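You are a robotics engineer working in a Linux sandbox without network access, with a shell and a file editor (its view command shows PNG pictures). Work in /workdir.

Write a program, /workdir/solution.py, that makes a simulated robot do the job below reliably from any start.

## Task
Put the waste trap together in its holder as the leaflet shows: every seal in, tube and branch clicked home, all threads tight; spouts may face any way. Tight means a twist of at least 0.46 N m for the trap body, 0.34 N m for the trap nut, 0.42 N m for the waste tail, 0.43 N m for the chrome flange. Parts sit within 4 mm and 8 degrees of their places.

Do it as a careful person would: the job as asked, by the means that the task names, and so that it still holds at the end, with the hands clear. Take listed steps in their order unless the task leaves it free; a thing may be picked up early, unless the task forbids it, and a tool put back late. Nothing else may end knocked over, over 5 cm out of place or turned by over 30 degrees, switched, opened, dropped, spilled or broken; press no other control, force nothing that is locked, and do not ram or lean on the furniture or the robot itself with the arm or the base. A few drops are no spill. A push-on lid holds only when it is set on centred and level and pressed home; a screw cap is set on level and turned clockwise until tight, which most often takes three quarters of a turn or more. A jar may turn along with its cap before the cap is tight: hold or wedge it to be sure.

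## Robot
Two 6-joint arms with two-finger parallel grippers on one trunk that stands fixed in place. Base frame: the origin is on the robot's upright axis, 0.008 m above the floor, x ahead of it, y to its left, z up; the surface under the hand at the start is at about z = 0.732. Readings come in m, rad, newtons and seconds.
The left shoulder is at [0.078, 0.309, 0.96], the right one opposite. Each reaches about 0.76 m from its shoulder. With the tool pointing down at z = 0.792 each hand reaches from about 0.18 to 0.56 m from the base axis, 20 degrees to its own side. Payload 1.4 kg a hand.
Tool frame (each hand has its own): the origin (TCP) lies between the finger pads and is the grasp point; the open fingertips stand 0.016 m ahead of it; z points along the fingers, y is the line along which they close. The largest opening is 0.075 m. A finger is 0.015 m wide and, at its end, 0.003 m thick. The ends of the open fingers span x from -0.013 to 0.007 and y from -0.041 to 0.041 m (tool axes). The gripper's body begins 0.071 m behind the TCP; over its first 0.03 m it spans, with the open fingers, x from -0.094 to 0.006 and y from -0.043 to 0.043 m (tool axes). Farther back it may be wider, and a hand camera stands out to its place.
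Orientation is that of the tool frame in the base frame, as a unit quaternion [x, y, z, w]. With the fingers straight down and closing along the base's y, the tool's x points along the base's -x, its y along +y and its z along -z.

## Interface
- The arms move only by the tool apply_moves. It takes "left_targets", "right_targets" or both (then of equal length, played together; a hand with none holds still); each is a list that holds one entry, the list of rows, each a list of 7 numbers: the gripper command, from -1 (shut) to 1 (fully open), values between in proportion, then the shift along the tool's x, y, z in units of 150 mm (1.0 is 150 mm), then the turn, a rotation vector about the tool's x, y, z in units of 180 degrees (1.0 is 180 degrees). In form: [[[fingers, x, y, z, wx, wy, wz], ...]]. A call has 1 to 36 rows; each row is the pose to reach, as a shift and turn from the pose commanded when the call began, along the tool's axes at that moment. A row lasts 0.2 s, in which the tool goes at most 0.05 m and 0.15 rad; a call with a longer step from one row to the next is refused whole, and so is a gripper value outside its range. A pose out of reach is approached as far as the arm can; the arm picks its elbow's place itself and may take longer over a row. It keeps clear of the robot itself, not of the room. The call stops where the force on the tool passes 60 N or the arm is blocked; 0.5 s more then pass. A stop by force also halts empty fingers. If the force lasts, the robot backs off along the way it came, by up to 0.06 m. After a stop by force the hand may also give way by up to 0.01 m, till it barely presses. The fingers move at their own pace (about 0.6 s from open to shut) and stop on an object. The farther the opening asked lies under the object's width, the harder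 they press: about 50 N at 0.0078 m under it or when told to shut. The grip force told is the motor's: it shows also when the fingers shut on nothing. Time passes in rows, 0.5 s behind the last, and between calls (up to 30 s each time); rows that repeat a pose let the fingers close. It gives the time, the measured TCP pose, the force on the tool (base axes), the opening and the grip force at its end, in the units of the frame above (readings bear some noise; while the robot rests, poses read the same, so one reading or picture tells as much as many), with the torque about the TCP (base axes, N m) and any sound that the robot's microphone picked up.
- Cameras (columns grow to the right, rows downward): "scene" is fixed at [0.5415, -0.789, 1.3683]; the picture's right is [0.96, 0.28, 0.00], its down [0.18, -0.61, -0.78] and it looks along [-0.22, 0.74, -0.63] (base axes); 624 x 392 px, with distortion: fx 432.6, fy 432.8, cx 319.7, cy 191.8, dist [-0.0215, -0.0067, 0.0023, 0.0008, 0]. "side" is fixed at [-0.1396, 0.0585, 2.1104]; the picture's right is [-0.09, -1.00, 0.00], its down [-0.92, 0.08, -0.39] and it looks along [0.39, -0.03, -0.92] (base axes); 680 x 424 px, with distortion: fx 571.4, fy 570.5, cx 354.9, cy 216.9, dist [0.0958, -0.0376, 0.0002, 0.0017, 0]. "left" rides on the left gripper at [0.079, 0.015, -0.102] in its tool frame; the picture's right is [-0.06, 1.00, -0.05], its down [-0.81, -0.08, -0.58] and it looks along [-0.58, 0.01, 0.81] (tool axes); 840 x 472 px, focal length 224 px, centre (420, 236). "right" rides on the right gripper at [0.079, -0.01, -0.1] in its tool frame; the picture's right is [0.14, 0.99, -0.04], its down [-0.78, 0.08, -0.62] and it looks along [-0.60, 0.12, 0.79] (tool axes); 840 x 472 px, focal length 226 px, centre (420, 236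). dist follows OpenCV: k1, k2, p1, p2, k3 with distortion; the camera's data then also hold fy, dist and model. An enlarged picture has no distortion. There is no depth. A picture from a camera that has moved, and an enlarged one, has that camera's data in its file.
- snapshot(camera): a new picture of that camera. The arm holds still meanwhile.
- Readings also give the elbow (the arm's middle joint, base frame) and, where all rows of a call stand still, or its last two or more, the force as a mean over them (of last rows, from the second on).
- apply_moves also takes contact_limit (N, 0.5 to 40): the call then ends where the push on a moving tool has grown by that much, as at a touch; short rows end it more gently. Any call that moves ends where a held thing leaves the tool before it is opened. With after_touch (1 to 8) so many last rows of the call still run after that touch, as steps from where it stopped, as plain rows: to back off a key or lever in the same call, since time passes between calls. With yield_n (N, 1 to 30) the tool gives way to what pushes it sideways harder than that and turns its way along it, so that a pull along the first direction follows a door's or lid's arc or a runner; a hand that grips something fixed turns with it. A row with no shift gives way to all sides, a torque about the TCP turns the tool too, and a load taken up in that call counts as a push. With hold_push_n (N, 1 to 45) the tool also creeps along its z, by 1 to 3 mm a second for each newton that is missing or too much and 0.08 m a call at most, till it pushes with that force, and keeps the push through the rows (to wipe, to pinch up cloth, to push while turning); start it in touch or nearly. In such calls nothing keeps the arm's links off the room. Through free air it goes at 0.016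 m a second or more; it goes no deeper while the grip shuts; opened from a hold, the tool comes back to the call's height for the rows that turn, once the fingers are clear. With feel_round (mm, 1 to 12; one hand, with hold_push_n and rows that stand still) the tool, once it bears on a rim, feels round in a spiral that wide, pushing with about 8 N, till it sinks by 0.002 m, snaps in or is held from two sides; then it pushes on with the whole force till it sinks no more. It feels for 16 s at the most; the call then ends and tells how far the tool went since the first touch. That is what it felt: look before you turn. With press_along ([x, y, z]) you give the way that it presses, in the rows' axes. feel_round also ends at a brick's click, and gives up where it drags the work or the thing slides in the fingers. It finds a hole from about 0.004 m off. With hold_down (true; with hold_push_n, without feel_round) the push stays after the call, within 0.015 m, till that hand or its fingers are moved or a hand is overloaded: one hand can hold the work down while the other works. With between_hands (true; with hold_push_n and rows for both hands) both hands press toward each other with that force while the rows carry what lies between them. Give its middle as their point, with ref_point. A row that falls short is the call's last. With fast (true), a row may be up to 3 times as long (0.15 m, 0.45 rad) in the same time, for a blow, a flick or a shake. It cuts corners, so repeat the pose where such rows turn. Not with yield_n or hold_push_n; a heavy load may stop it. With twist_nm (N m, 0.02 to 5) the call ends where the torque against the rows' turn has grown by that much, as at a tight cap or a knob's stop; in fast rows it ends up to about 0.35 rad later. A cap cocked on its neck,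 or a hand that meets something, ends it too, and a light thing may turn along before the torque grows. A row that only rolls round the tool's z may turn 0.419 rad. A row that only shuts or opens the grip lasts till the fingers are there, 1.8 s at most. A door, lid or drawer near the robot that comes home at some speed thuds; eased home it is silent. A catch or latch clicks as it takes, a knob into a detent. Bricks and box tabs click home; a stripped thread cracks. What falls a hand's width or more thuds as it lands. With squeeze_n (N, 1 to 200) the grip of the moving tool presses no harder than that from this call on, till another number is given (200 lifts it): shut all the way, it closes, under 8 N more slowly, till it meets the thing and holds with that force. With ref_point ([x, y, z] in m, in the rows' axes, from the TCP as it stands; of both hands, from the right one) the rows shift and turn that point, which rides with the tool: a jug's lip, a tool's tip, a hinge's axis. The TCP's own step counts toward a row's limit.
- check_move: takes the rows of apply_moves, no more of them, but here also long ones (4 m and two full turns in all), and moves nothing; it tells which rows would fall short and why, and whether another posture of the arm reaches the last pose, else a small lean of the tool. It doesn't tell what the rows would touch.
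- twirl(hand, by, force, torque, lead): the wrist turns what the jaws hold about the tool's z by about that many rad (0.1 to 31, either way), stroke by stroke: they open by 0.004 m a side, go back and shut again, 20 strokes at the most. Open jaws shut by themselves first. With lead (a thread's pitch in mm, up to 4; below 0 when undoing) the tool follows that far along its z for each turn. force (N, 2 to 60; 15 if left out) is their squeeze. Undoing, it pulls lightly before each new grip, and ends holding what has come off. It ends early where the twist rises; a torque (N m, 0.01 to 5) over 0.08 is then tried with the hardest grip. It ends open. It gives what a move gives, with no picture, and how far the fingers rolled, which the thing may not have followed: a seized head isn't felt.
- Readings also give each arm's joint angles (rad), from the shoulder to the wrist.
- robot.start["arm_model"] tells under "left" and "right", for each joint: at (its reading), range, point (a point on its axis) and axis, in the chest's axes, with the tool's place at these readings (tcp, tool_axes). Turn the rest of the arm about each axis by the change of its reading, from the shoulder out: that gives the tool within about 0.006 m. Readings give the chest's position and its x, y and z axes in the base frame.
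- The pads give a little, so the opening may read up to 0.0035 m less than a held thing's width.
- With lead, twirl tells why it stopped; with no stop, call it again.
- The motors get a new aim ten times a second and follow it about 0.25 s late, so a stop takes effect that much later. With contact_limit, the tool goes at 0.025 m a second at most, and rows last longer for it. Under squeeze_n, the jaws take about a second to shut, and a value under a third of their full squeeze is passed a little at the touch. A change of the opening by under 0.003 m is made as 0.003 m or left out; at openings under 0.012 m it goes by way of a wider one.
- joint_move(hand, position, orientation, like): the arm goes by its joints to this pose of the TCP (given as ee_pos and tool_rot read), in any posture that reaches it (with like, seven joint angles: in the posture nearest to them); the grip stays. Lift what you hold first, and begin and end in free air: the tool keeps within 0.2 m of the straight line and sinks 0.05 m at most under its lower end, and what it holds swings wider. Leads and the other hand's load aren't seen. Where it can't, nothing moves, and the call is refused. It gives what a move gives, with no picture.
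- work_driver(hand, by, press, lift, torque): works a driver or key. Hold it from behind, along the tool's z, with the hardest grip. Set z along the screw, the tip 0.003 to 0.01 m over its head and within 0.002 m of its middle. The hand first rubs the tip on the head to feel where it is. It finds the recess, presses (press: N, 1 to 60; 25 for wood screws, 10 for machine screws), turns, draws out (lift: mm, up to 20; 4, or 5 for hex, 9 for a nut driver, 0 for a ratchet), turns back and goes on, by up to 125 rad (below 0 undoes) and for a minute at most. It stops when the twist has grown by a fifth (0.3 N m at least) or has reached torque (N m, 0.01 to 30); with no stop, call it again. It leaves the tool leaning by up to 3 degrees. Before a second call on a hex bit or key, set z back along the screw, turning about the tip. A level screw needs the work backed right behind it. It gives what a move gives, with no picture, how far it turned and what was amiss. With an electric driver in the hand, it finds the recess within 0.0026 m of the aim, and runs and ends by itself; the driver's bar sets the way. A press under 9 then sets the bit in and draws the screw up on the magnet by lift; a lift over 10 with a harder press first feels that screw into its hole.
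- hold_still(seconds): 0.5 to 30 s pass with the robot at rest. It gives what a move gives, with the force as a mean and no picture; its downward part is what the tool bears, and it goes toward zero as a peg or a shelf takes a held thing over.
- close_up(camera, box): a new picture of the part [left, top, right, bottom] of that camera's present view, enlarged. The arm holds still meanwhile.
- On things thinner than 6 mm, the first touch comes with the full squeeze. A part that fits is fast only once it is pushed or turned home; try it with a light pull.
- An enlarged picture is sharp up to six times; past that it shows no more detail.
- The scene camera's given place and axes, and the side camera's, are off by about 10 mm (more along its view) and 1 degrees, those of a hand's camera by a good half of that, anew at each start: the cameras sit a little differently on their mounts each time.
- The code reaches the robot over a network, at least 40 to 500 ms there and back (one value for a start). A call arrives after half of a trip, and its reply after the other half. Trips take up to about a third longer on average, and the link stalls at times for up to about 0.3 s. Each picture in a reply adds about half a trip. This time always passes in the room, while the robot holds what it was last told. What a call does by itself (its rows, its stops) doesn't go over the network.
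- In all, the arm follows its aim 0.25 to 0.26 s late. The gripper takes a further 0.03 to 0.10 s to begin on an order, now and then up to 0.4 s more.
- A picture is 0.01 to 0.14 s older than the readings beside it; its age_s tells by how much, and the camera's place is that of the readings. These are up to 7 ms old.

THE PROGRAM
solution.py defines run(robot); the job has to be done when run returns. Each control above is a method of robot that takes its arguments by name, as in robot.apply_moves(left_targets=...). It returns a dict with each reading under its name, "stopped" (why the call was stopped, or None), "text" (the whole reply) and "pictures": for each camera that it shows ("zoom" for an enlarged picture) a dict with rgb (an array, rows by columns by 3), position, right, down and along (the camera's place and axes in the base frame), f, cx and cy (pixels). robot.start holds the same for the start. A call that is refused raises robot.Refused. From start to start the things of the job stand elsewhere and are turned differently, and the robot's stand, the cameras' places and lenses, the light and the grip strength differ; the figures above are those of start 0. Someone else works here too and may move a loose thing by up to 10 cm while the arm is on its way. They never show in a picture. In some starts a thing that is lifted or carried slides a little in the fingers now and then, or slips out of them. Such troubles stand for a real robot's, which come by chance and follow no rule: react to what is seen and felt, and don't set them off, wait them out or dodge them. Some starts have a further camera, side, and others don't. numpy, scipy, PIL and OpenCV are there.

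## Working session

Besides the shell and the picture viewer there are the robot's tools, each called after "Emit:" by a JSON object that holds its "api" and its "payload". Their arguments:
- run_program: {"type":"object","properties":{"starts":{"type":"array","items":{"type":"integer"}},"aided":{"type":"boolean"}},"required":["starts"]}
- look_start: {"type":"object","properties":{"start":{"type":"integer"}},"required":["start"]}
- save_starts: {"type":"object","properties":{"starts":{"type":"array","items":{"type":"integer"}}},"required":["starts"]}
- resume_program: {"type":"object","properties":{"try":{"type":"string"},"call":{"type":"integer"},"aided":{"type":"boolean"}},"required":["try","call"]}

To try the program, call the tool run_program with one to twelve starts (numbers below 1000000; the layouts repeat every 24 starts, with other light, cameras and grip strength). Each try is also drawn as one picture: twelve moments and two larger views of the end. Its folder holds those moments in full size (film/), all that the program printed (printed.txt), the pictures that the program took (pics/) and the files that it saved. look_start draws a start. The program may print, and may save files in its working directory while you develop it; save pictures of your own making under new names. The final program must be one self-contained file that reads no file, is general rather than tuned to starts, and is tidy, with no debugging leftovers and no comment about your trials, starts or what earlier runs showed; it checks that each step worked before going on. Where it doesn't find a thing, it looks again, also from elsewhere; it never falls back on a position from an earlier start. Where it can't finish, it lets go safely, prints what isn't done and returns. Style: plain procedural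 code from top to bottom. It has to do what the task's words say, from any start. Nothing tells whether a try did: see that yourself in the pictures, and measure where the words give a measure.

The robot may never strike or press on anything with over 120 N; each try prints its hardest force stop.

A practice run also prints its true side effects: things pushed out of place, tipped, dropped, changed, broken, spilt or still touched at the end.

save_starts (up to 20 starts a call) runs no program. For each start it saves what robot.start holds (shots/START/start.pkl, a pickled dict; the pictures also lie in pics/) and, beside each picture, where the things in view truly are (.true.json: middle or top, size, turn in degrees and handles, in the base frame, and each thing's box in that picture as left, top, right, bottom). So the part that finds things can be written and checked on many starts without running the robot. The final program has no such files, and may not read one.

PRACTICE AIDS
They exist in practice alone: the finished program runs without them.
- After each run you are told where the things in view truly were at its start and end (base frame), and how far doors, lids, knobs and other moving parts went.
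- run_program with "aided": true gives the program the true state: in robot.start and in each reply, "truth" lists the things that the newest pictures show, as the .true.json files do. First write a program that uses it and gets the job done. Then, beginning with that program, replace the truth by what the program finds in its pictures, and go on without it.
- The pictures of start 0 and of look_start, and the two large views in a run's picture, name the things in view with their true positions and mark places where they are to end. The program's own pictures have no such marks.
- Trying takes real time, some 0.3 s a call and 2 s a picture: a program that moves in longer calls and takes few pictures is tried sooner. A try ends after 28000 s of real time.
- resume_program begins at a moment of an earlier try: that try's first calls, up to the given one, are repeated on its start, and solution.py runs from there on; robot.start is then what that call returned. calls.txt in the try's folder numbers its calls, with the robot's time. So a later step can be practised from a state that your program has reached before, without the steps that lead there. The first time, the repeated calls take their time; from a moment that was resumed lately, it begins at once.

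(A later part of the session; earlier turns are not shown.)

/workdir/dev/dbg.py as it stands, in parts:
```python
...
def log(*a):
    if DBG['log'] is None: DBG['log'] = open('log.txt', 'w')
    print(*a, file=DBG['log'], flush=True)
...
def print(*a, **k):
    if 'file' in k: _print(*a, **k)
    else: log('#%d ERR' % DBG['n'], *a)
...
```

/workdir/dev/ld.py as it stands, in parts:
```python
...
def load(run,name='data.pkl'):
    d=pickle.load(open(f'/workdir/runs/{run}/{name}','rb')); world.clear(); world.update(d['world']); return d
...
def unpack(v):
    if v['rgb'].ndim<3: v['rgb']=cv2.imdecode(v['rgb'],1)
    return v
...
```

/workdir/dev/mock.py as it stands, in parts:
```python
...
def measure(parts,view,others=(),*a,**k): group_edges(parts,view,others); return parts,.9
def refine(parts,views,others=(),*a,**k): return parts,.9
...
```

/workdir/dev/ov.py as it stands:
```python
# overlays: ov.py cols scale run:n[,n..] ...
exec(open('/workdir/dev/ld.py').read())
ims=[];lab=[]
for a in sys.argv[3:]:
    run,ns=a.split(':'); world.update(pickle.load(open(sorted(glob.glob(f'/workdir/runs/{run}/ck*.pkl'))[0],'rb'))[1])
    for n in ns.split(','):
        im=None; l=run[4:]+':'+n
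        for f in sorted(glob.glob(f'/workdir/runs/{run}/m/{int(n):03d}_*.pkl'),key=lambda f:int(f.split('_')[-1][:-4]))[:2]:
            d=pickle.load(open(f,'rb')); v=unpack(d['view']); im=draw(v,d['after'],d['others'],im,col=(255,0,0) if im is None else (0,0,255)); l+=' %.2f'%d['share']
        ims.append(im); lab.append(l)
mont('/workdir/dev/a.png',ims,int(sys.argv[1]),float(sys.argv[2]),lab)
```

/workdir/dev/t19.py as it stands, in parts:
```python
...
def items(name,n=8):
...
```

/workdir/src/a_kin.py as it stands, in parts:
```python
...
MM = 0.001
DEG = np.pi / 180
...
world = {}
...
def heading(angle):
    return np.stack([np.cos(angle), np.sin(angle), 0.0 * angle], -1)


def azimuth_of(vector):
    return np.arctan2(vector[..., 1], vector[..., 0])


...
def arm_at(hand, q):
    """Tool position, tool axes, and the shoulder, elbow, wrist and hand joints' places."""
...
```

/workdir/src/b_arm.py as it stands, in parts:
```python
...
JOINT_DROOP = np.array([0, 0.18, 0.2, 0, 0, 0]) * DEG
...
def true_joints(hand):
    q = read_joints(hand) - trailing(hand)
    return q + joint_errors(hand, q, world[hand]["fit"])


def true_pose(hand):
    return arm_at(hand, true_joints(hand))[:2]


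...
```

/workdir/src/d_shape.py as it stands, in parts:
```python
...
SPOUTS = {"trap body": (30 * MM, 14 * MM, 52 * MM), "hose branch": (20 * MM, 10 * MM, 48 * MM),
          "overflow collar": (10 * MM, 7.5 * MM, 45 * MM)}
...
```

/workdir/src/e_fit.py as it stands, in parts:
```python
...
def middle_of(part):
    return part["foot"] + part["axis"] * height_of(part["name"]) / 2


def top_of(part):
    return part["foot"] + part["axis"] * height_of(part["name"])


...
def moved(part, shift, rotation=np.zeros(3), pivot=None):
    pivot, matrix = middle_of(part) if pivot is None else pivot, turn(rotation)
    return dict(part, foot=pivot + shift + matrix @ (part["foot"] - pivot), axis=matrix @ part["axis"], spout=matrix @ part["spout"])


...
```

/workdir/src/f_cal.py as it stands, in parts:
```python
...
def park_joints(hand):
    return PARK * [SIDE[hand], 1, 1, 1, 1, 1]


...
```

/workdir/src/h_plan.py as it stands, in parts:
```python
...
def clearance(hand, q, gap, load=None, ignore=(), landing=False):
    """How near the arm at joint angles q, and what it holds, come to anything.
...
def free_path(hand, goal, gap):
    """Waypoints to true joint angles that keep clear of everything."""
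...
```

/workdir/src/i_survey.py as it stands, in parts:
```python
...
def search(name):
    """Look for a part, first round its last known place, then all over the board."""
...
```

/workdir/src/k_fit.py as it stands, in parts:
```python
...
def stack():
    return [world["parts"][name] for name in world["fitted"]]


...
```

```bash
cd /workdir; cat dev/u8.py; python3 dev/u8.py 045_start135 'trap cup,waste tail,overflow collar' | awk '$1+0>=395 && $1+0<=456' | cut -c1-200; sed -n 412,428p runs/045_start135/calls.txt | cut -c1-160; grep -n -E '^#4(1[3-9]|2[0-9]) ' runs/045_start135/log.txt | cut -c1-200
```

```text
import sys, pickle, glob, numpy as np
run, names = sys.argv[1], sys.argv[2].split(',')
last = None
for f in sorted(glob.glob('/workdir/runs/%s/m/*.pkl' % run), key=lambda f: int(f.split('_')[-1][:-4])):
    T = pickle.load(open(f, 'rb'))['truth']
    cur = [(n, np.round(np.array(T[n]['centre']) * 1e3).tolist(), T[n].get('yaw'), T[n].get('tilt')) for n in names if n in T]
    if cur != last: print(f.split('/')[-1], cur)
    last = cur
418_92.pkl [('trap cup', [505.0, 29.0, 773.0], -94.0, 9), ('waste tail', [509.0, 56.0, 942.0], 114.0, 9), ('overflow collar', [564.0, -247.0, 753.0], 73.0, 0)]
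423_93.pkl [('trap cup', [505.0, 29.0, 773.0], -94.0, 9), ('waste tail', [509.0, 54.0, 942.0], 114.0, 9), ('overflow collar', [566.0, -246.0, 799.0], 73.0, 2)]
425_94.pkl [('trap cup', [505.0, 29.0, 773.0], -94.0, 9), ('waste tail', [509.0, 54.0, 942.0], 114.0, 9), ('overflow collar', [503.0, 32.0, 1001.0], 67.0, 10)]
427_96.pkl [('trap cup', [505.0, 29.0, 773.0], -94.0, 9), ('waste tail', [509.0, 54.0, 942.0], 114.0, 9), ('overflow collar', [424.0, -101.0, 782.0], 57.0, 1)]
437_97.pkl [('trap cup', [505.0, 29.0, 772.0], -94.0, 7), ('waste tail', [507.0, 51.0, 942.0], 114.0, 8), ('overflow collar', [425.0, -102.0, 753.0], 57.0, 0)]
443_146.pkl [('trap cup', [504.0, 26.0, 769.0], -94.0, 0), ('waste tail', [504.0, 26.0, 940.0], 114.0, 0), ('overflow collar', [425.0, -102.0, 753.0], 57.0, 0)]
451_196.pkl [('trap cup', [504.0, 26.0, 769.0], -94.0, 0), ('waste tail', [504.0, 26.0, 940.0], 114.0, 0), ('overflow collar', [425.0, -102.0, 798.0], 56.0, 1)]
453_197.pkl [('trap cup', [504.0, 26.0, 769.0], -94.0, 0), ('waste tail', [504.0, 26.0, 940.0], 114.0, 0), ('overflow collar', [496.0, 40.0, 997.0], 109.0, 10)]
455_199.pkl [('trap cup', [504.0, 26.0, 769.0], -94.0, 0), ('waste tail', [504.0, 26.0, 940.0], 114.0, 0), ('overflow collar', [496.0, 39.0, 978.0], 109.0, 10)]
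412 950.4 s apply_moves
413 952.6 s apply_moves
414 953.8 s joint_move
415 958.8 s apply_moves
416 959.9 s joint_move
417 964.0 s apply_moves
418 964.3 s close_up
419 966.5 s apply_moves
420 967.9 s apply_moves
421 969.7 s apply_moves
422 971.4 s apply_moves
423 971.8 s close_up
424 975.6 s apply_moves
425 976.0 s close_up
426 979.7 s apply_moves
427 980.1 s close_up
428 982.0 s apply_moves
205:#413 PICK overflow collar right lean 40 0 t 952
207:#423 picked gap 50.1 off [-1.9, 0.5, 0.7] [0.4, 0.2, -0.3]
208:#425 ERR Mishap: the trap does not stand as it did.
```

```bash
cd /workdir; ls runs/045_start135 | head -30; cat dev/mock.py | head -50; cat > dev/u20.py <<'E'
exec(open('/workdir/dev/ld.py').read())
run,ck,hand=sys.argv[1:4]
world.update(pickle.load(open(f'/workdir/runs/{run}/ck{ck}.pkl','rb'))[1])
def read_joints(h): return world[h]['aim']-world[h]['lead']+JOINT_DROOP
top=top_of(stack()[-1]); print('top',top,'gap',world[hand]['gap'])
p,a=true_pose(hand); print('tcp-top',(p-top)*1e3,'z',a[:,2],'y',a[:,1], true_joints(hand))
w=free_path(hand,park_joints(hand),world[hand]['gap']); w=[true_joints(hand)]+w
for i in range(3):
    for q in np.linspace(w[i],w[i+1],9)[:-1]:
        print(i,np.round((arm_at(hand,q)[0]-top)*1e3),round(float(clearance(hand,q,world[hand]['gap']))*1e3,1))
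E
python3 dev/u20.py 045_start135 413 left
```

```text
calls.txt
ck147.pkl
ck216.pkl
ck234.pkl
ck260.pkl
ck313.pkl
ck335.pkl
ck359.pkl
ck413.pkl
ck466.pkl
ck495.pkl
ck549.pkl
ck580.pkl
ck63.pkl
ck83.pkl
film
film.png
log.txt
m
pics
printed.txt
solution.py
sv.pkl
views63.pkl
# offline smoke test: perfect kinematics, vision stubbed.  mock.py start
exec(open('/workdir/dev/ld.py').read())
os.makedirs('/tmp/mock',exist_ok=True); os.chdir('/tmp/mock')
class Robot:
    class Refused(Exception): pass
    def __init__(s):
        s.pose={h:list(arm_at(h,world[h]['aim'])[:2]) for h in HANDS}; s.gap={h:.05 for h in HANDS}; s.t=0; s.turned=0; s.pics=0; s.n=0; s.name=None
    def reply(s,**k):
        r=dict(time_s=s.t,stopped=None,text='heard: snap' if s.name in CLICKS and world['left']['load'] is None and s.n%5==0 or s.name in CLICKS and s.n%7==0 else '',pictures={},truth=[dict(name='trap cup',centre=[0,0,0],foot_top_z=[0,0],tilt=0,yaw=0)])
        for h in HANDS:
            r.update({h+'_ee_pos':s.pose[h][0],h+'_tool_rot':Rotation.from_matrix(s.pose[h][1]).as_quat(),h+'_ft_force':[0,0,2],h+'_ft_torque':[0,0,1.0*(s.turned>15)],h+'_gripper_force':0,h+'_joint angles':[0]*7,
                      h+'_finger_gap':max(s.gap[h],grip_on(s.name)[1]-.001 if s.name else 0)})
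        s.n+=1; return dict(r,**k)
    def apply_moves(s,**k):
        for h in HANDS:
            if h+'_targets' in k:
                rows=np.array(k[h+'_targets'][0]); assert 1<=len(rows)<=36 and np.isfinite(rows).all() and np.abs(rows[:,0]).max()<=1+1e-12,rows
                p0,R0=s.pose[h]; p,R=p0,R0
                for r in rows:
                    p1,R1=p0+R0@r[1:4]*.15,R0@turn(r[4:]*np.pi)
                    assert np.linalg.norm(p1-p)<=.05 and np.linalg.norm(turn_vector(R1@R.T))<=.15,(np.linalg.norm(p1-p),np.linalg.norm(turn_vector(R1@R.T)))
                    if 'twist_nm' in k: s.turned-=turn_vector(R1@R.T)[2]
                    p,R=p1,R1
                s.pose[h]=[p,R]; s.gap[h]=(rows[-1,0]+1)/2*.075; s.t+=.2*len(rows)+.7
        return s.reply()
    def pic(s,h):
        p,R=s.pose[h]; place,frame=world[h]['mount']; A=R@frame; s.pics+=1; s.t+=.3
        return dict(rgb=np.zeros((472,840,3),np.uint8),f=224,cx=420,cy=236,position=p+R@place,right=A[:,0],down=A[:,1],along=A[:,2])
    def snapshot(s,camera): return dict(text='',pictures={camera:s.pic(camera)})
    def close_up(s,camera,box): return dict(text='',pictures={'zoom':s.pic(camera)})
    def joint_move(s,hand,position,orientation,like): return s.reply()
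    def hold_still(s,seconds): s.t+=seconds; return s.reply()
def measure(parts,view,others=(),*a,**k): group_edges(parts,view,others); return parts,.9
def refine(parts,views,others=(),*a,**k): return parts,.9
_cs=colour_share
def colour_share(*a): _cs(*a); return 1.
_lr=locate_ring
def locate_ring(p,*a): return p[0],.9
JOINT_LAG=JOINT_LAG*1e-3; JOINT_DROOP=JOINT_DROOP*0; JOINT_PLAY=JOINT_PLAY*0
exec(open('/workdir/dev/dbg.py').read()); DBG.update(max=3000,verbose=0)
for s in map(int,sys.argv[1:]):
    found(s); world.update(fitted=['trap cup'],missing=set(),heard='',missed=[],tipped=False,popped=False,refuted=[],spouts={}); world['washer on bar']=True; [world[h].update(gamma=np.ones(3)) for h in HANDS]
    for h in HANDS: world[h].update(lead=0.,play=0.,stopped=True,aim=park_joints(h))
    R=world['robot']=Robot(); world['reply']=R.reply(); DBG['calls']=0; out=[]
    for name in SEATS:
        R.name,R.turned=name,0; t0,n0,p0,c0=R.t,R.n,R.pics,time.process_time()
        try: fit(name)
        except RuntimeError as e: _print('ERR',e); world['parts'][name]=seated(name); world['fitted'].append(name)
        out.append('%s %ds %dc %dp cpu%d'%(name.split()[0],R.t-t0,R.n-n0,R.pics-p0,time.process_time()-c0))
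    _print(s,'total',int(R.t),R.n,R.pics,out)
top [0.5   0.034 0.953] gap 0.0608
tcp-top [-3.482  0.399 44.806] z [ 0.558 -0.164 -0.814] y [0.318 0.948 0.027] [-0.586  0.567  1.096  0.88   0.173 -0.2  ]
0 [-3.  0. 45.] 28.1
0 [ 3. 32. 47.] 29.8
0 [ 7. 64. 49.] 32.8
0 [ 9. 95. 51.] 51.0
0 [  8. 126.  53.] 77.3
0 [  6. 156.  55.] 105.3
0 [  1. 185.  57.] 133.2
0 [ -5. 213.  58.] 160.2
1 [-14. 241.  60.] 185.1
1 [-24. 267.  61.] 209.6
1 [-36. 291.  62.] 232.8
1 [-49. 314.  63.] 242.0
1 [-64. 336.  64.] 234.3
1 [-80. 355.  65.] 225.2
1 [-97. 374.  66.] 216.9
1 [-114.  390.   66.] 209.6
2 [-133.  405.   67.] 203.1
2 [-152.  418.   67.] 197.5
2 [-171.  429.   67.] 192.4
2 [-191.  438.   67.] 185.2
2 [-211.  445.   67.] 173.6
2 [-230.  451.   67.] 163.7
2 [-250.  455.   67.] 155.6
2 [-269.  457.   66.] 149.4
```

```bash
cd /workdir; cat > dev/u21.py <<'E'
exec(open('/workdir/dev/ld.py').read())
run,ck,hand,n=sys.argv[1:5]
world.update(pickle.load(open(f'/workdir/runs/{run}/ck{ck}.pkl','rb'))[1])
def read_joints(h): return world[h]['aim']-world[h]['lead']+JOINT_DROOP
d=pickle.load(open(sorted(glob.glob(f'/workdir/runs/{run}/m/{n}_*.pkl'))[0],'rb')); goal=d['view']['q']
top=top_of(stack()[-1]); print('goal',goal, 'spouts',{k:np.round(azimuth_of(v)/DEG) for k,v in world['spouts'].items() if k in SPOUTS},{k:d['truth'][k]['yaw'] for k in SPOUTS})
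w=free_path(hand,goal,.073); w=[true_joints(hand)]+w
for i in range(3):
    for q in np.linspace(w[i],w[i+1],5)[1:]:
        print(i,np.round((arm_at(hand,q)[0]-top)*1e3),np.round((arm_at(hand,q)[2][2:]-top)*1e3).tolist(),round(float(clearance(hand,q,world[hand]['gap']))*1e3,1))
E
python3 dev/u21.py 045_start135 413 right 418; python3 dev/u8.py 045_start135 'trap cup,trap body,hose branch' | awk '$1+0>=350 && $1+0<=420' | cut -c1-220; grep -E 'stroke|TEXT' runs/045_start135/log.txt | sed -n '/#3[7-9][0-9]/,$p' | head -14 | cut -c1-170; sed -n 403,413p runs/045_start135/calls.txt
```

```text
goal [-0.003  0.705  1.69   0.192  0.464 -0.645] spouts {'trap body': np.float64(-151.0), 'hose branch': np.float64(97.0)} {'trap body': -147.0, 'hose branch': 97.0, 'overflow collar': 73.0}
0 [-254. -530.   52.] [[-263.0, -524.0, 296.0], [-252.0, -537.0, 224.0]] 110.1
0 [-217. -531.   37.] [[-236.0, -524.0, 281.0], [-222.0, -536.0, 209.0]] 96.4
0 [-181. -526.   21.] [[-208.0, -519.0, 264.0], [-192.0, -532.0, 193.0]] 84.8
0 [-144. -517.    5.] [[-181.0, -511.0, 246.0], [-162.0, -524.0, 176.0]] 75.1
1 [-109. -502.  -13.] [[-155.0, -499.0, 227.0], [-133.0, -512.0, 157.0]] 67.9
1 [ -76. -483.  -31.] [[-130.0, -484.0, 207.0], [-106.0, -496.0, 138.0]] 63.3
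1 [ -45. -459.  -50.] [[-108.0, -465.0, 186.0], [-80.0, -476.0, 118.0]] 61.2
1 [ -17. -431.  -69.] [[-87.0, -444.0, 164.0], [-58.0, -453.0, 97.0]] 61.5
2 [   8. -399.  -89.] [[-70.0, -419.0, 141.0], [-38.0, -427.0, 75.0]] 64.1
2 [  28. -364. -109.] [[-56.0, -393.0, 117.0], [-21.0, -398.0, 52.0]] 68.4
2 [  44. -325. -129.] [[-45.0, -365.0, 93.0], [-8.0, -368.0, 29.0]] 53.5
2 [  55. -285. -149.] [[-38.0, -335.0, 69.0], [1.0, -336.0, 6.0]] 33.3
359_83.pkl [('trap cup', [504.0, 26.0, 769.0], -96.0, 0), ('trap body', [495.0, 20.0, 815.0], -148.0, 0), ('hose branch', [503.0, 38.0, 903.0], 95.0, 0)]
378_91.pkl [('trap cup', [504.0, 27.0, 769.0], -94.0, 0), ('trap body', [495.0, 20.0, 815.0], -147.0, 0), ('hose branch', [504.0, 38.0, 903.0], 97.0, 1)]
418_92.pkl [('trap cup', [505.0, 29.0, 773.0], -94.0, 9), ('trap body', [497.0, 31.0, 820.0], -147.0, 9), ('hose branch', [507.0, 62.0, 904.0], 97.0, 9)]
403 932.5 s apply_moves
404 933.9 s apply_moves
405 939.5 s apply_moves
406 942.5 s apply_moves
407 943.8 s apply_moves
408 945.1 s apply_moves
409 946.4 s apply_moves
410 947.7 s apply_moves
411 949.1 s apply_moves
412 950.4 s apply_moves
413 952.6 s apply_moves
```

```bash
cd /workdir; p(){ echo == $1; awk "/RESULT $2/{f=1} f{print} /RESULT $3/{f=0}" runs/$1/log.txt | grep -v -E 'settle|CHECKPOINT|stroke|proof' | cut -c1-130 | head -$4; }; p 043_start56 'waste tail' 'overflow collar' 44; p 045_start124 'orange' 'chrome' 32
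```

```text
== 043_start56
RESULT waste tail T [0.0, 0.0, -12.0] t0 ct0 seat 12 t 920 04:38:13
#389 PICK overflow collar right lean 25 0 t 920
#399 picked gap 50.2 off [-0.6, 0.0, 0.1] [0.0, 0.0, 0.0]
#401 joint [-3.6, -1.2, 27.5] 11 F [-2.0, -1.0, -1.0] ax [0.9, 0.0] T [-8.0, -4.0, 30.0] t8 ct0
#404 joint [-2.6, -1.8, 7.1] 10 F [0.0, -1.0, 2.0] ax [0.8, -0.0] T [-7.0, -4.0, 9.0] t8 ct0
    press aim -2.0 at 5.2 aside 8.9 push 0.0 [0.7, 0.1, 3.1] T [-5.0, -1.0, 7.0] t15 ct3
    press aim -1.8 at 5.1 aside 8.0 push 1.9 [-0.3, -0.1, 4.9] T [-5.0, -1.0, 7.0] t15 ct3
#414 started? 0 [2.7, 6.9] askew 1 T [0.0, 1.0, 10.0] t17 ct0 T [-0.0, -0.0, -12.0] t0 ct0
#417 joint [-3.4, -1.9, 10.1] 11 F [1.0, 1.0, 0.0] ax [0.8, 0.0] T [-8.0, -3.0, 12.0] t7 ct0
    press aim -2.0 at 5.3 aside 6.1 push 0.0 [0.2, -0.6, 2.2] T [-4.0, -1.0, 7.0] t15 ct2
    press aim -1.7 at 5.1 aside 5.9 push 2.0 [-1.5, -0.9, 4.8] T [-5.0, -2.0, 7.0] t15 ct2
#428 started? 1 [2.9, 5.3] askew 2 T [-4.0, -2.0, 8.0] t16 ct1 T [1.0, 1.0, -12.0] t1 ct1
#432 joint [-3.5, -1.6, 8.6] 11 F [0.0, 0.0, -0.0] ax [0.9, -0.1] T [-7.0, -3.0, 10.0] t7 ct0
    press aim -2.2 at 4.8 aside 9.2 push 0.0 [-0.3, -0.1, 3.2] T [-4.0, -1.0, 7.0] t14 ct3
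    press aim -2.2 at 5.1 aside 7.2 push 1.9 [0.3, 0.2, 4.6] T [-4.0, -2.0, 7.0] t15 ct3
#443 started? 2 [0.5, 5.1] askew 2 T [-4.0, -2.0, 7.0] t16 ct1 T [-0.0, 1.0, -12.0] t1 ct1
#446 joint [-3.0, -3.3, 9.7] 10 F [1.0, 0.0, 0.0] ax [0.8, -0.0] T [-7.0, -5.0, 12.0] t6 ct0
#449 joint [-3.8, -0.3, 9.3] 11 F [2.0, -0.0, 1.0] ax [0.9, -0.1] T [-8.0, -2.0, 11.0] t6 ct0
#451 joint [-2.5, -1.8, 9.7] 11 F [1.0, 1.0, 1.0] ax [0.8, 0.0] T [-7.0, -4.0, 11.0] t6 ct0
    press aim -2.3 at 4.5 aside 7.9 push 0.0 [-1.3, -1.5, 1.8] T [-4.0, -2.0, 7.0] t14 ct3
    press aim -2.5 at 4.9 aside 6.2 push 1.8 [-1.7, -0.4, 5.8] T [-4.0, -1.0, 7.0] t15 ct2
#462 started? 3 [3.0, 5.0] askew 1 T [-4.0, -2.0, 7.0] t15 ct1 T [1.0, 1.0, -12.0] t1 ct1
#465 joint [-4.2, -2.0, 9.4] 10 F [2.0, 1.0, 1.0] ax [0.7, 0.0] T [-8.0, -4.0, 11.0] t6 ct0
    press aim -2.8 at 4.5 aside 6.8 push 0.0 [-2.0, -1.2, 1.9] T [-4.0, -2.0, 7.0] t14 ct3
    press aim -2.5 at 4.6 aside 5.0 push 2.0 [-0.9, -1.0, 5.3] T [-4.0, -2.0, 7.0] t15 ct2
#476 started? 4 [3.8, 4.9] askew 2 T [-4.0, -2.0, 7.0] t15 ct2 T [1.0, -0.0, -12.0] t2 ct2
#480 joint [-2.9, -2.9, 6.3] 10 F [-0.0, 0.0, 0.0] ax [0.9, -0.0] T [-7.0, -5.0, 8.0] t6 ct0
#487 started? 5 [2.3, -8.6] askew 0 T [2.0, 1.0, -7.0] t16 ct1 T [-0.0, -0.0, -12.0] t1 ct1
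    press aim -15.6 at -10.8 aside 2.5 push 0.0 [-0.8, -0.4, 0.8] T [2.0, 0.0, -8.0] t16 ct1
    press aim -17.8 at -11.6 aside 3.1 push 1.3 [0.3, 0.0, 1.4] T [1.0, 1.0, -9.0] t16 ct0
    press aim -18.6 at -11.6 aside 5.4 push 3.0 [0.3, -0.3, 4.2] T [1.0, 1.0, -9.0] t16 ct0
    press aim -18.6 at -12.1 aside 4.7 push 4.9 [0.9, 0.8, 4.1] T [1.0, 1.0, -9.0] t15 ct0
    press aim -19.1 at -12.8 aside 4.8 push 6.6 [-1.0, 0.6, 6.8] T [1.0, 1.0, -10.0] t15 ct0
    press aim -19.8 at -12.8 aside 5.9 push 8.3 [-0.2, -1.1, 9.0] T [1.0, 0.0, -10.0] t15 ct1
#496 on trap overflow collar [0.3, -24.3] 0 0.69 oh -1000.0 T [-1.0, 0.0, -24.0] t0 ct0
RESULT overflow collar T [-1.0, 0.0, -24.0] t0 ct0 seat 23.7 t 1081 04:43:56
== 045_start124
RESULT orange sink seal T [0.0, 1.0, -3.0] t3 ct0 seat 3.7 t 1097 06:29:20
#540 PICK chrome flange left lean 40 0 t 1097
#546 picked gap 55.1 off [-0.5, -0.3, 0.8] [0.2, -0.8, -0.1]
#548 joint [1.4, -1.7, 24.1] 12 F [-1.0, 2.0, -1.0] ax [0.4, -0.1] T [-2.0, 0.0, 24.0] t12 ct0
#553 joint [2.6, -2.2, 10.5] 13 F [0.0, -1.0, 0.0] ax [0.5, -0.0] T [0.0, -1.0, 10.0] t13 ct0
#560 started? 0 [0.6, -9.2] askew 1 T [0.0, 1.0, -10.0] t1 ct0 T [0.0, 1.0, -3.0] t3 ct0
    press aim -12.0 at -11.4 aside 1.3 push 0.0 [-1.8, 0.7, 0.2] T [0.0, 0.0, -12.0] t0 ct0
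#593 TEXT stopped in row 16 (left hand): the torque grew by the amount asked; the commanded pose is now the measured one
RESULT chrome flange T [0.0, 0.0, -18.0] t0 ct0 seat 17.5 t 1247 06:34:29
```

```bash
cd /workdir; python3 dev/ov.py 2 0.7 043_start56:399,401,404,417; for f in runs/04[35]_start*/log.txt; do awk '/PICK chrome/{f=1} f&&/started/{n++} /RESULT chrome/{f=0} END{if(n>1)print FILENAME,n}' $f;  awk '/PICK blue/{f=1} f&&/started/{n++} /RESULT blue/{f=0} END{if(n>1)print FILENAME,"blue",n}' $f; awk '/PICK overflow/{f=1} f&&/started/{n++} /RESULT overflow/{f=0} END{if(n>1)print FILENAME,"collar",n}' $f; done
```

```text
runs/043_start56/log.txt collar 6
runs/043_start80/log.txt collar 3
runs/045_start124/log.txt blue 3
runs/045_start129/log.txt 4
```

View /workdir/dev/a.png

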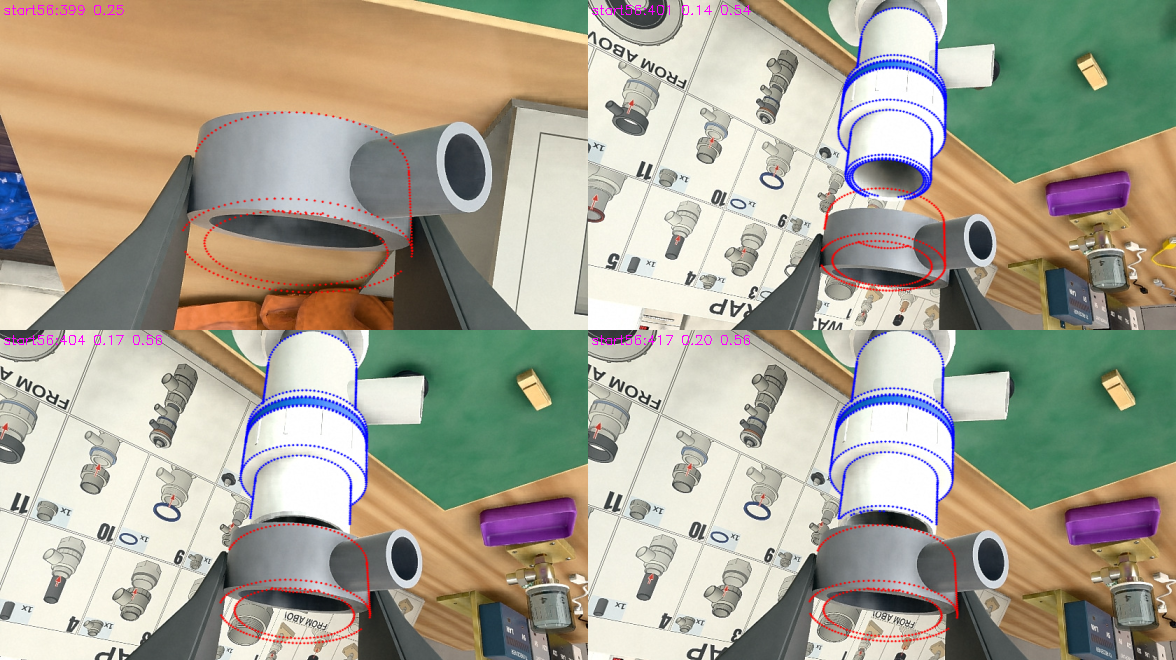

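```bash
cd /workdir; cat > dev/u22.py <<'E'
exec(open('/workdir/dev/ld.py').read())
import collections
def locate_part(part, view, others, reach):
    share=0.0
    for guess in [part] + [moved(part, 0, 14 * DEG * way) for way in heading(np.arange(8) * np.pi / 4)]:
        (seen,), edges = refine(measure([guess], view, others, reach, reach, 4 * DEG)[0], [view], others, tilt_spread=4 * DEG)
        part, share = (seen, edges) if edges > 1.15 * share else (part, share)
        if share > 0.55: break
    return part,share
S=collections.defaultdict(list)
tl=lambda p:np.arccos(p['axis'][2])/DEG
for run in sorted(glob.glob('/workdir/runs/%s_start*'%sys.argv[1])):
    cks=sorted(glob.glob(run+'/ck*.pkl'))
    world.update(pickle.load(open(cks[0],'rb'))[1])
    for f in sorted(glob.glob(run+'/m/*.pkl')):
        d=pickle.load(open(f,'rb'))
        if 'args' in d and d['args'][0]==() and 'tilt_spread' in d['args'][1]:
            n=d['before'][0]['name']; v=unpack(d['view']); T=d['truth'][n]['tilt']
            (h,),s=refine(d['before'],[v],d['others'],tilt_spread=4*DEG)
            o,so=(d['after'][0],d['share']) if d['share']>s+.05 else (h,s)
            S[n].append(so)
            if so<.55:
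                p,sp=locate_part(d['before'][0],v,d['others'],8*MM)
                if sp>so+.05 or so<.33 or abs(tl(o)-T)>5: print(run[-8:],f.split('/')[-1],n,'old %.2f %.0f new %.2f %.0f true %.0f'%(so,tl(o),sp,tl(p),T),np.round((middle_of(p)-middle_of(o))*1e3))
for n,v in S.items(): print(n,len(v),np.round(np.percentile(v,[0,5,25,50,95]),2))
E
(python3 dev/u22.py 043 > /tmp/a1.txt &  python3 dev/u22.py 045 > /tmp/a2.txt; wait); cat /tmp/a1.txt /tmp/a2.txt
```

```text
start116 207_53.pkl dip tube old 0.29 89 new 0.55 98 true 90 [-0.  2. -6.]
start116 604_155.pkl overflow collar old 0.53 2 new 0.92 10 true 9 [-0. -0. -4.]
_start29 162_25.pkl dip tube old 0.07 91 new 0.17 93 true 90 [-7.  1.  5.]
_start29 655_157.pkl basin stopper old 0.52 7 new 0.59 10 true 8 [ 4. -2. -1.]
_start56 399_106.pkl overflow collar old 0.25 0 new 0.84 17 true 17 [-2.  0. -5.]
_start56 401_107.pkl overflow collar old 0.16 11 new 0.27 7 true 8 [-4. -2. -0.]
_start56 404_109.pkl overflow collar old 0.16 10 new 0.21 9 true 8 [-3. -2.  8.]
_start56 414_111.pkl overflow collar old 0.12 1 new 0.29 16 true 17 [ 3.  1. -1.]
_start56 417_112.pkl overflow collar old 0.20 9 new 0.23 8 true 7 [-1. -1.  0.]
_start56 428_114.pkl overflow collar old 0.20 1 new 0.25 14 true 16 [ 3. -3. -8.]
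_start56 432_115.pkl overflow collar old 0.15 10 new 0.29 6 true 7 [-4. -2. -0.]
_start56 443_117.pkl overflow collar old 0.21 1 new 0.40 16 true 16 [ 1.  2. -8.]
_start56 446_118.pkl overflow collar old 0.16 9 new 0.26 6 true 6 [-3. -2.  0.]
_start56 449_120.pkl overflow collar old 0.18 10 new 0.25 6 true 6 [-2. -0. -7.]
_start56 451_122.pkl overflow collar old 0.23 9 new 0.26 6 true 6 [-2. -1. -6.]
_start56 462_124.pkl overflow collar old 0.23 1 new 0.39 15 true 15 [  4.   5. -10.]
_start56 465_125.pkl overflow collar old 0.18 9 new 0.28 4 true 6 [-3.  6. -1.]
_start56 476_127.pkl overflow collar old 0.16 1 new 0.39 15 true 15 [-1. -0. -1.]
_start56 480_128.pkl overflow collar old 0.25 10 new 0.31 7 true 6 [-1.  7. -7.]
_start56 487_130.pkl overflow collar old 0.14 1 new 0.30 15 true 16 [ 8.  3. -5.]
_start68 593_136.pkl overflow collar old 0.44 3 new 0.63 11 true 10 [-1. -0. -5.]
_start68 595_137.pkl overflow collar old 0.40 2 new 0.41 2 true 8 [-0. -0. -0.]
_start75 696_197.pkl chrome flange old 0.23 3 new 0.34 2 true 9 [ 8. -5.  3.]
_start77 116_31.pkl trap body old 0.31 2 new 0.31 2 true 0 [ 0.  0. -0.]
_start77 611_168.pkl chrome flange old 0.53 3 new 0.59 3 true 2 [ 0. -1. -0.]
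_start80 394_94.pkl overflow collar old 0.24 2 new 0.42 16 true 16 [-3. -0. -4.]
_start80 396_95.pkl overflow collar old 0.12 11 new 0.37 6 true 7 [-1. -0.  0.]
_start80 398_97.pkl overflow collar old 0.14 7 new 0.30 7 true 8 [-2. -1. -0.]
_start80 409_99.pkl overflow collar old 0.15 3 new 0.32 14 true 15 [ 2.  1. -2.]
_start80 412_100.pkl overflow collar old 0.17 10 new 0.27 7 true 6 [ 4. -2. -2.]
_start80 423_102.pkl overflow collar old 0.16 1 new 0.35 14 true 14 [-0.  0. -1.]
_start80 426_103.pkl overflow collar old 0.19 7 new 0.28 5 true 6 [ 3.  4. -7.]
_start80 434_105.pkl overflow collar old 0.14 1 new 0.35 14 true 15 [-1. -0. -1.]
trap body 57 [0.31 0.47 0.59 0.63 0.67]
dip tube 88 [0.07 0.62 0.69 0.75 0.92]
trap nut 58 [0.56 0.59 0.65 0.7  0.84]
hose branch 50 [0.45 0.49 0.55 0.62 0.75]
waste tail 53 [0.44 0.49 0.55 0.6  0.75]
overflow collar 70 [0.12 0.14 0.2  0.65 0.89]
chrome flange 58 [0.23 0.49 0.58 0.65 0.82]
basin stopper 45 [0.39 0.44 0.52 0.55 0.65]
start121 705_152.pkl basin stopper old 0.53 77 new 0.58 76 true 79 [2. 2. 1.]
start122 501_136.pkl basin stopper old 0.32 11 new 0.38 13 true 12 [ 4. -3. -1.]
start122 507_140.pkl basin stopper old 0.32 2 new 0.38 1 true 1 [ 4. -3. -2.]
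start129 619_138.pkl chrome flange old 0.29 0 new 0.32 10 true 9 [-13.   3.  -5.]
start129 626_139.pkl chrome flange old 0.26 13 new 0.37 5 true 6 [-1.  5. -6.]
start129 631_141.pkl chrome flange old 0.28 14 new 0.28 13 true 7 [-4.  0. -1.]
start129 642_143.pkl chrome flange old 0.31 1 new 0.35 1 true 6 [-7.  4. -0.]
start129 649_144.pkl chrome flange old 0.36 13 new 0.37 13 true 5 [-0.  0.  0.]
start129 654_146.pkl chrome flange old 0.35 12 new 0.35 12 true 4 [-0.  0.  0.]
start129 659_148.pkl chrome flange old 0.33 11 new 0.34 11 true 3 [-2.  3. -1.]
start129 671_150.pkl chrome flange old 0.32 2 new 0.27 1 true 7 [-0.  0. -0.]
start133 679_173.pkl chrome flange old 0.23 0 new 0.24 1 true 9 [-2. -1.  0.]
start133 787_180.pkl basin stopper old 0.43 1 new 0.51 2 true 1 [ 6. -5. -1.]
start134 447_119.pkl waste tail old 0.21 2 new 0.24 3 true 0 [ 0.  0. -0.]
_start74 167_42.pkl dip tube old 0.24 90 new 0.32 81 true 66 [1. 2. 3.]
_start74 740_226.pkl basin stopper old 0.39 12 new 0.44 12 true 11 [ 5. -3. -2.]
_start74 752_228.pkl basin stopper old 0.30 1 new 0.40 7 true 3 [ 3. -2. -1.]
trap body 54 [0.56 0.58 0.64 0.66 0.74]
dip tube 84 [0.24 0.63 0.68 0.76 0.95]
trap nut 61 [0.46 0.56 0.64 0.7  0.87]
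hose branch 54 [0.36 0.52 0.6  0.65 0.77]
waste tail 62 [0.21 0.5  0.56 0.61 0.78]
overflow collar 57 [0.58 0.61 0.67 0.75 0.89]
chrome flange 71 [0.23 0.3  0.51 0.62 0.78]
basin stopper 56 [0.3  0.33 0.44 0.51 0.67]
```

```bash
cd /workdir; python3 dev/ov.py 3 0.55 045_start129:619,626 045_start133:679 043_start75:696 043_start116:207 045_start134:447
```

```text
(no output)
```

View /workdir/dev/a.png

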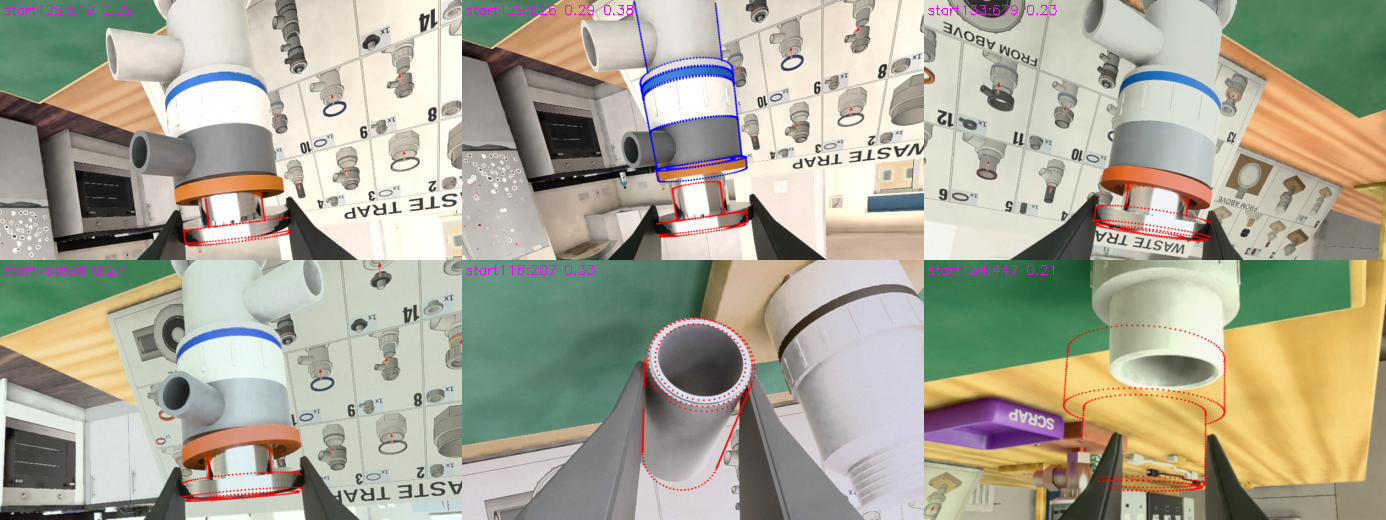

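```bash
cd /workdir; sed -e 's/\[moved(part, 0, 14 \* DEG \* way) for way in heading(np.arange(8) \* np.pi \/ 4)\]/[moved(part, 0, tilt * DEG * way) for tilt in (8, 16) for way in heading(np.arange(tilt) * 2 * np.pi \/ tilt)]/' -e "s/if so<.55:/if so<.55 and n in ('chrome flange','dip tube') or (n=='overflow collar' and not len(d['others'])):/" dev/u22.py > /tmp/u22b.py; (python3 /tmp/u22b.py 043 > /tmp/a1.txt &  python3 /tmp/u22b.py 045 > /tmp/a2.txt; wait); cat /tmp/a1.txt /tmp/a2.txt | grep old;  p(){ echo == $1; awk "/RESULT $2/{f=1} f{print} /RESULT $3/{f=0}" runs/$1/log.txt | grep -v -E 'settle|CHECKPOINT|proof' | cut -c1-130 | head -$4; }; p 045_start129 'orange' 'chrome' 40; p 043_start75 orange chrome 16
```

```text
start116 207_53.pkl dip tube old 0.29 89 new 0.55 90 true 90 [ 0.  1. -3.]
start116 604_155.pkl overflow collar old 0.53 2 new 0.93 9 true 9 [-0. -0. -3.]
start116 606_156.pkl overflow collar old 0.59 3 new 0.57 3 true 8 [-0. -0.  0.]
_start29 162_25.pkl dip tube old 0.07 91 new 0.36 78 true 90 [-2.  2.  3.]
_start56 399_106.pkl overflow collar old 0.25 0 new 0.85 17 true 17 [-2.  0. -5.]
_start68 593_136.pkl overflow collar old 0.44 3 new 0.94 11 true 10 [-1. -0. -6.]
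_start68 595_137.pkl overflow collar old 0.40 2 new 0.91 8 true 8 [-1. -1. -1.]
_start75 696_197.pkl chrome flange old 0.23 3 new 0.46 7 true 9 [-1. -9.  2.]
_start77 611_168.pkl chrome flange old 0.53 3 new 0.59 3 true 2 [ 0. -1. -0.]
_start80 394_94.pkl overflow collar old 0.24 2 new 0.80 17 true 16 [-4. -0. -2.]
start129 619_138.pkl chrome flange old 0.29 0 new 0.33 5 true 9 [-9.  3. -2.]
start129 626_139.pkl chrome flange old 0.26 13 new 0.48 6 true 6 [-8.  4. -6.]
start129 631_141.pkl chrome flange old 0.28 14 new 0.45 7 true 7 [-7.  3. -5.]
start129 642_143.pkl chrome flange old 0.31 1 new 0.43 7 true 6 [-7.  4. -4.]
start129 649_144.pkl chrome flange old 0.36 13 new 0.47 5 true 5 [-9.  9. -7.]
start129 654_146.pkl chrome flange old 0.35 12 new 0.46 3 true 4 [-9.  9. -7.]
start129 659_148.pkl chrome flange old 0.33 11 new 0.46 2 true 3 [-11.  12.  -7.]
start129 671_150.pkl chrome flange old 0.32 2 new 0.31 10 true 7 [ 6. -0.  3.]
start129 681_153.pkl chrome flange old 0.36 11 new 0.45 9 true 9 [-2.  2. -2.]
start133 679_173.pkl chrome flange old 0.23 0 new 0.40 7 true 9 [-1. -2. -1.]
_start74 167_42.pkl dip tube old 0.24 90 new 0.32 81 true 66 [1. 2. 3.]
== 045_start129
RESULT orange sink seal T [0.0, 0.0, -3.0] t3 ct0 seat 3.7 t 1073 06:32:22
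#597 PICK chrome flange left lean 54 0 t 1073
#605 picked gap 55.8 off [-2.0, 0.2, 1.9] [-0.3, 0.3, 0.4]
#607 joint [-2.9, 1.4, 9.4] 10 F [1.0, -1.0, -1.0] ax [-0.0, 0.3] T [-9.0, 3.0, 9.0] t11 ct0
#612 joint [3.4, -2.4, 6.0] 13 F [1.0, -1.0, -1.0] ax [-0.4, 0.5] T [-4.0, 0.0, 5.0] t15 ct0
#619 started? 0 [7.7, -3.0] askew 1 T [0.0, -1.0, -8.0] t9 ct2 T [-1.0, 0.0, -3.0] t2 ct2
#626 joint [-0.5, -0.3, 10.0] 14 F [-0.0, 1.0, 3.0] ax [0.6, 0.5] T [-11.0, 4.0, 3.0] t6 ct0
#631 joint [2.3, -2.4, 10.3] 14 F [0.0, 0.0, -1.0] ax [0.8, 0.3] T [-8.0, 2.0, 3.0] t7 ct0
    press aim -3.5 at 3.7 aside 6.1 push 0.0 [-1.0, 0.0, 1.3] T [-4.0, 0.0, -1.0] t5 ct0
    press aim -3.3 at 4.1 aside 4.8 push 1.9 [0.9, 0.7, 2.1] T [-4.0, 1.0, -1.0] t6 ct1
#642 started? 1 [2.8, 4.2] askew 2 T [-4.0, 2.0, -1.0] t6 ct1 T [0.0, 0.0, -3.0] t3 ct1
#649 joint [6.5, -6.5, 10.4] 13 F [0.0, -1.0, 2.0] ax [0.3, 0.6] T [-6.0, 3.0, 2.0] t5 ct0
#654 joint [5.3, -4.8, 10.3] 12 F [-1.0, 1.0, -2.0] ax [0.4, 0.7] T [-6.0, 5.0, 2.0] t4 ct2
#659 joint [5.5, -6.9, 10.5] 11 F [0.0, -1.0, 1.0] ax [0.5, 0.7] T [-6.0, 5.0, 1.0] t3 ct3
    press aim -1.4 at 4.0 aside 5.1 push 0.0 [-0.4, -0.9, 0.2] T [-2.0, 2.0, -3.0] t7 ct5
    press aim -3.0 at -2.0 aside 2.1 push 1.5 [-0.3, 0.7, 2.4] T [0.0, 1.0, -9.0] t8 ct7
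    press aim -7.0 at -1.8 aside 3.9 push 1.7 [0.3, 0.4, 1.5] T [-1.0, 1.0, -9.0] t7 ct6
#671 started? 2 [2.3, -2.1] askew 1 T [-1.0, 1.0, -9.0] t7 ct6 T [-2.0, 2.0, -4.0] t8 ct6
#679 joint [2.4, 3.5, 4.2] 8 F [-0.0, 0.0, -1.0] ax [-0.8, 1.7] T [-1.0, 7.0, 1.0] t8 ct4
#681 joint [-5.5, 7.4, 6.5] 11 F [-1.0, 0.0, -1.0] ax [0.4, 0.6] T [-11.0, 11.0, 4.0] t9 ct0
#685 joint [-1.4, -1.2, 3.6] 12 F [0.0, -1.0, -2.0] ax [0.4, 0.6] T [-4.0, 1.0, 2.0] t12 ct0
#690 started? 3 [0.5, -9.6] askew 3 T [0.0, 0.0, -10.0] t3 ct0 T [0.0, 0.0, -4.0] t1 ct0
  stroke -31..-67 turned 35 twist 0.07 [-3.7, 0.8, -1.7] 55.4  T [0.0, 0.0, -12.0] t1 ct1 yaws [-101.0, -158.0]
  stroke 2..-67 turned 105 twist 0.08 [-2.5, 0.6, -1.2] 56.9  T [0.0, 0.0, -13.0] t0 ct0 yaws [-102.0, -159.0]
  stroke 2..-67 turned 175 twist 0.09 [-2.3, 0.3, -2.0] 57.2  T [0.0, 0.0, -13.0] t0 ct0 yaws [-102.0, -159.0]
  stroke 2..-67 turned 246 twist -0.00 [2.4, -0.9, -0.1] 55.4  T [0.0, 0.0, -14.0] t0 ct0 yaws [-102.0, -159.0]
  stroke 2..-67 turned 315 twist 0.09 [-3.6, 0.8, -0.9] 56.9  T [-1.0, 0.0, -14.0] t0 ct0 yaws [-102.0, -159.0]
  stroke 2..-67 turned 385 twist 0.07 [-1.7, -0.1, -0.3] 56.9  T [0.0, 0.0, -15.0] t0 ct0 yaws [-102.0, -159.0]
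  stroke 2..-67 turned 456 twist 0.05 [-3.8, 1.5, -0.5] 55.4  T [0.0, 0.0, -15.0] t1 ct1 yaws [-102.0, -159.0]
  stroke 3..-67 turned 526 twist 0.09 [-4.5, 0.4, -2.0] 56.9  T [0.0, 0.0, -16.0] t0 ct0 yaws [-102.0, -159.0]
  stroke 2..-67 turned 596 twist 0.08 [-4.1, 0.3, -1.3] 56.9  T [0.0, 0.0, -16.0] t0 ct0 yaws [-102.0, -159.0]
  stroke 3..-67 turned 667 twist 0.08 [0.0, -1.3, -0.1] 55.8  T [0.0, 0.0, -17.0] t0 ct0 yaws [-102.0, -159.0]
  stroke 2..-67 turned 736 twist 0.05 [-3.2, 1.4, -1.4] 56.5  T [0.0, 0.0, -17.0] t0 ct0 yaws [-102.0, -159.0]
  stroke 3..-67 turned 807 twist 0.08 [-3.2, 1.1, -0.1] 56.9  T [0.0, 0.0, -18.0] t0 ct0 yaws [-102.0, -159.0]
  stroke 2..-67 turned 877 twist 0.09 [-4.3, 1.1, -1.2] 56.2  T [0.0, 0.0, -18.0] t0 ct0 yaws [-102.0, -159.0]
#751 TEXT stopped in row 11 (left hand): the torque grew by the amount asked; the commanded pose is now the measured one
  stroke 3..-37 turned 917 twist 0.02 [0.1, -0.7, 3.0] 55.4 STOP T [0.0, 0.0, -18.0] t0 ct0 yaws [-102.0, -159.0]
RESULT chrome flange T [0.0, 0.0, -18.0] t0 ct0 seat 17.5 t 1339 06:44:22
== 043_start75
RESULT orange sink seal T [0.0, 1.0, -1.0] t6 ct0 seat 3.7 t 1220 04:45:53
#672 PICK chrome flange left lean 45 0 t 1220
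#679 picked gap 56.6 off [-1.9, -0.4, 0.9] [0.4, -0.2, -0.4]
#681 joint [-2.9, 1.9, 15.1] 10 F [-2.0, 0.0, -2.0] ax [0.9, -0.0] T [-7.0, 4.0, 15.0] t10 ct0
#687 joint [2.8, -0.4, 4.6] 12 F [1.0, -1.0, -1.0] ax [0.8, 0.1] T [-2.0, 2.0, 4.0] t12 ct0
#689 joint [3.0, -1.1, 6.3] 12 F [2.0, -2.0, -1.0] ax [0.9, 0.2] T [-1.0, 1.0, 6.0] t12 ct0
#696 started? 0 [3.8, -8.6] askew 1 T [2.0, 0.0, -9.0] t9 ct1 T [0.0, 2.0, -2.0] t5 ct1
    press aim -12.0 at -7.8 aside 2.8 push 0.0 [-0.3, 0.9, -0.3] T [1.0, -1.0, -9.0] t10 ct0
    press aim -12.0 at -7.6 aside 3.5 push 1.1 [0.0, 0.7, 0.4] T [1.0, 0.0, -9.0] t10 ct0
    press aim -12.0 at -8.2 aside 3.0 push 2.3 [-2.2, 0.6, 1.6] T [1.0, -1.0, -9.0] t10 ct0
    press aim -12.0 at -8.2 aside 3.9 push 3.4 [-1.5, 1.1, 2.5] T [1.0, 0.0, -9.0] t10 ct0
    press aim -12.0 at -8.0 aside 3.9 push 4.4 [0.6, -0.1, 4.7] T [2.0, 0.0, -9.0] t10 ct0
    press aim -12.0 at -8.2 aside 5.2 push 5.5 [-1.1, 0.9, 5.9] T [1.0, 0.0, -9.0] t10 ct1
    press aim -12.0 at -8.0 aside 3.8 push 6.5 [-0.2, -0.2, 6.1] T [2.0, 0.0, -9.0] t10 ct0
    press aim -12.0 at -8.1 aside 4.5 push 7.6 [-1.7, 1.7, 7.2] T [1.0, -1.0, -9.0] t9 ct0
    press aim -12.0 at -8.6 aside 4.5 push 8.6 [-0.6, 0.1, 9.0] T [1.0, -1.0, -9.0] t8 ct0
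```

```bash
cd /workdir; cat > dev/u23.py <<'E'
exec(open('/workdir/dev/ld.py').read())
import re
for f in sorted(f for r in sys.argv[1:] for f in glob.glob(f'/workdir/runs/{r}_start*/log.txt')):
    out=[];name=None
    for l in open(f):
        m=re.search(r'PICK (.*) (left|right) lean (\S+)',l)
        if m: name,lean=m.group(1),m.group(3)
        m=re.match(r'#(\d+) joint \[(.*?), (.*?), (.*?)\]',l)
        if m and name:
            if float(m.group(4))<21:
                q=pickle.load(open(glob.glob(os.path.dirname(f)+'/m/%03d_*'%int(m.group(1)))[0],'rb'))['view']['motors']
                out.append('%s L%s h%s bend%.2f pitch%.2f'%(name.split()[0],lean,m.group(4),q[2],q[3]))
            name=None
    s=int(f.split('start')[1].split('/')[0])
    if out: print(s,s%24,out)
E
python3 dev/u23.py 041 042 043 045
```

```text
10 10 ['hose L35 h20.7 bend1.44 pitch0.46', 'chrome L45 h16.2 bend1.50 pitch0.32']
18 18 ['chrome L30 h17.0 bend1.63 pitch0.60']
23 23 ['chrome L50 h14.2 bend1.64 pitch0.15']
25 1 ['chrome L45 h15.8 bend1.48 pitch0.29']
33 9 ['chrome L54 h11.4 bend1.43 pitch0.11']
37 13 ['chrome L45 h11.6 bend1.43 pitch0.32']
48 0 ['chrome L35 h12.5 bend1.61 pitch0.52']
52 4 ['chrome L40 h17.6 bend1.56 pitch0.40']
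59 11 ['chrome L54 h16.1 bend1.79 pitch-0.13']
60 12 ['chrome L40 h20.4 bend1.78 pitch0.30']
62 14 ['chrome L35 h20.3 bend1.57 pitch0.58']
63 15 ['red L30 h20.3 bend1.18 pitch0.72', 'red L30 h7.1 bend1.24 pitch0.71']
29 5 ['chrome L45 h18.3 bend1.56 pitch0.26']
67 19 ['basin L50 h19.2 bend1.42 pitch0.21']
68 20 ['chrome L35 h19.4 bend1.56 pitch0.55']
75 3 ['chrome L45 h15.1 bend1.42 pitch0.35']
91 19 ['chrome L50 h4.8 bend1.56 pitch0.24']
120 0 ['chrome L35 h18.9 bend1.65 pitch0.47']
121 1 ['chrome L45 h9.8 bend1.46 pitch0.34']
129 9 ['chrome L54 h9.4 bend1.48 pitch0.06']
131 11 ['chrome L52 h11.9 bend1.72 pitch-0.02']
132 12 ['chrome L40 h20.1 bend1.75 pitch0.34']
133 13 ['chrome L50 h18.6 bend1.60 pitch0.09']
134 14 ['chrome L35 h14.8 bend1.56 pitch0.59']
135 15 ['red L30 h18.8 bend1.18 pitch0.77']
74 2 ['chrome L30 h18.8 bend1.67 pitch0.58']
```

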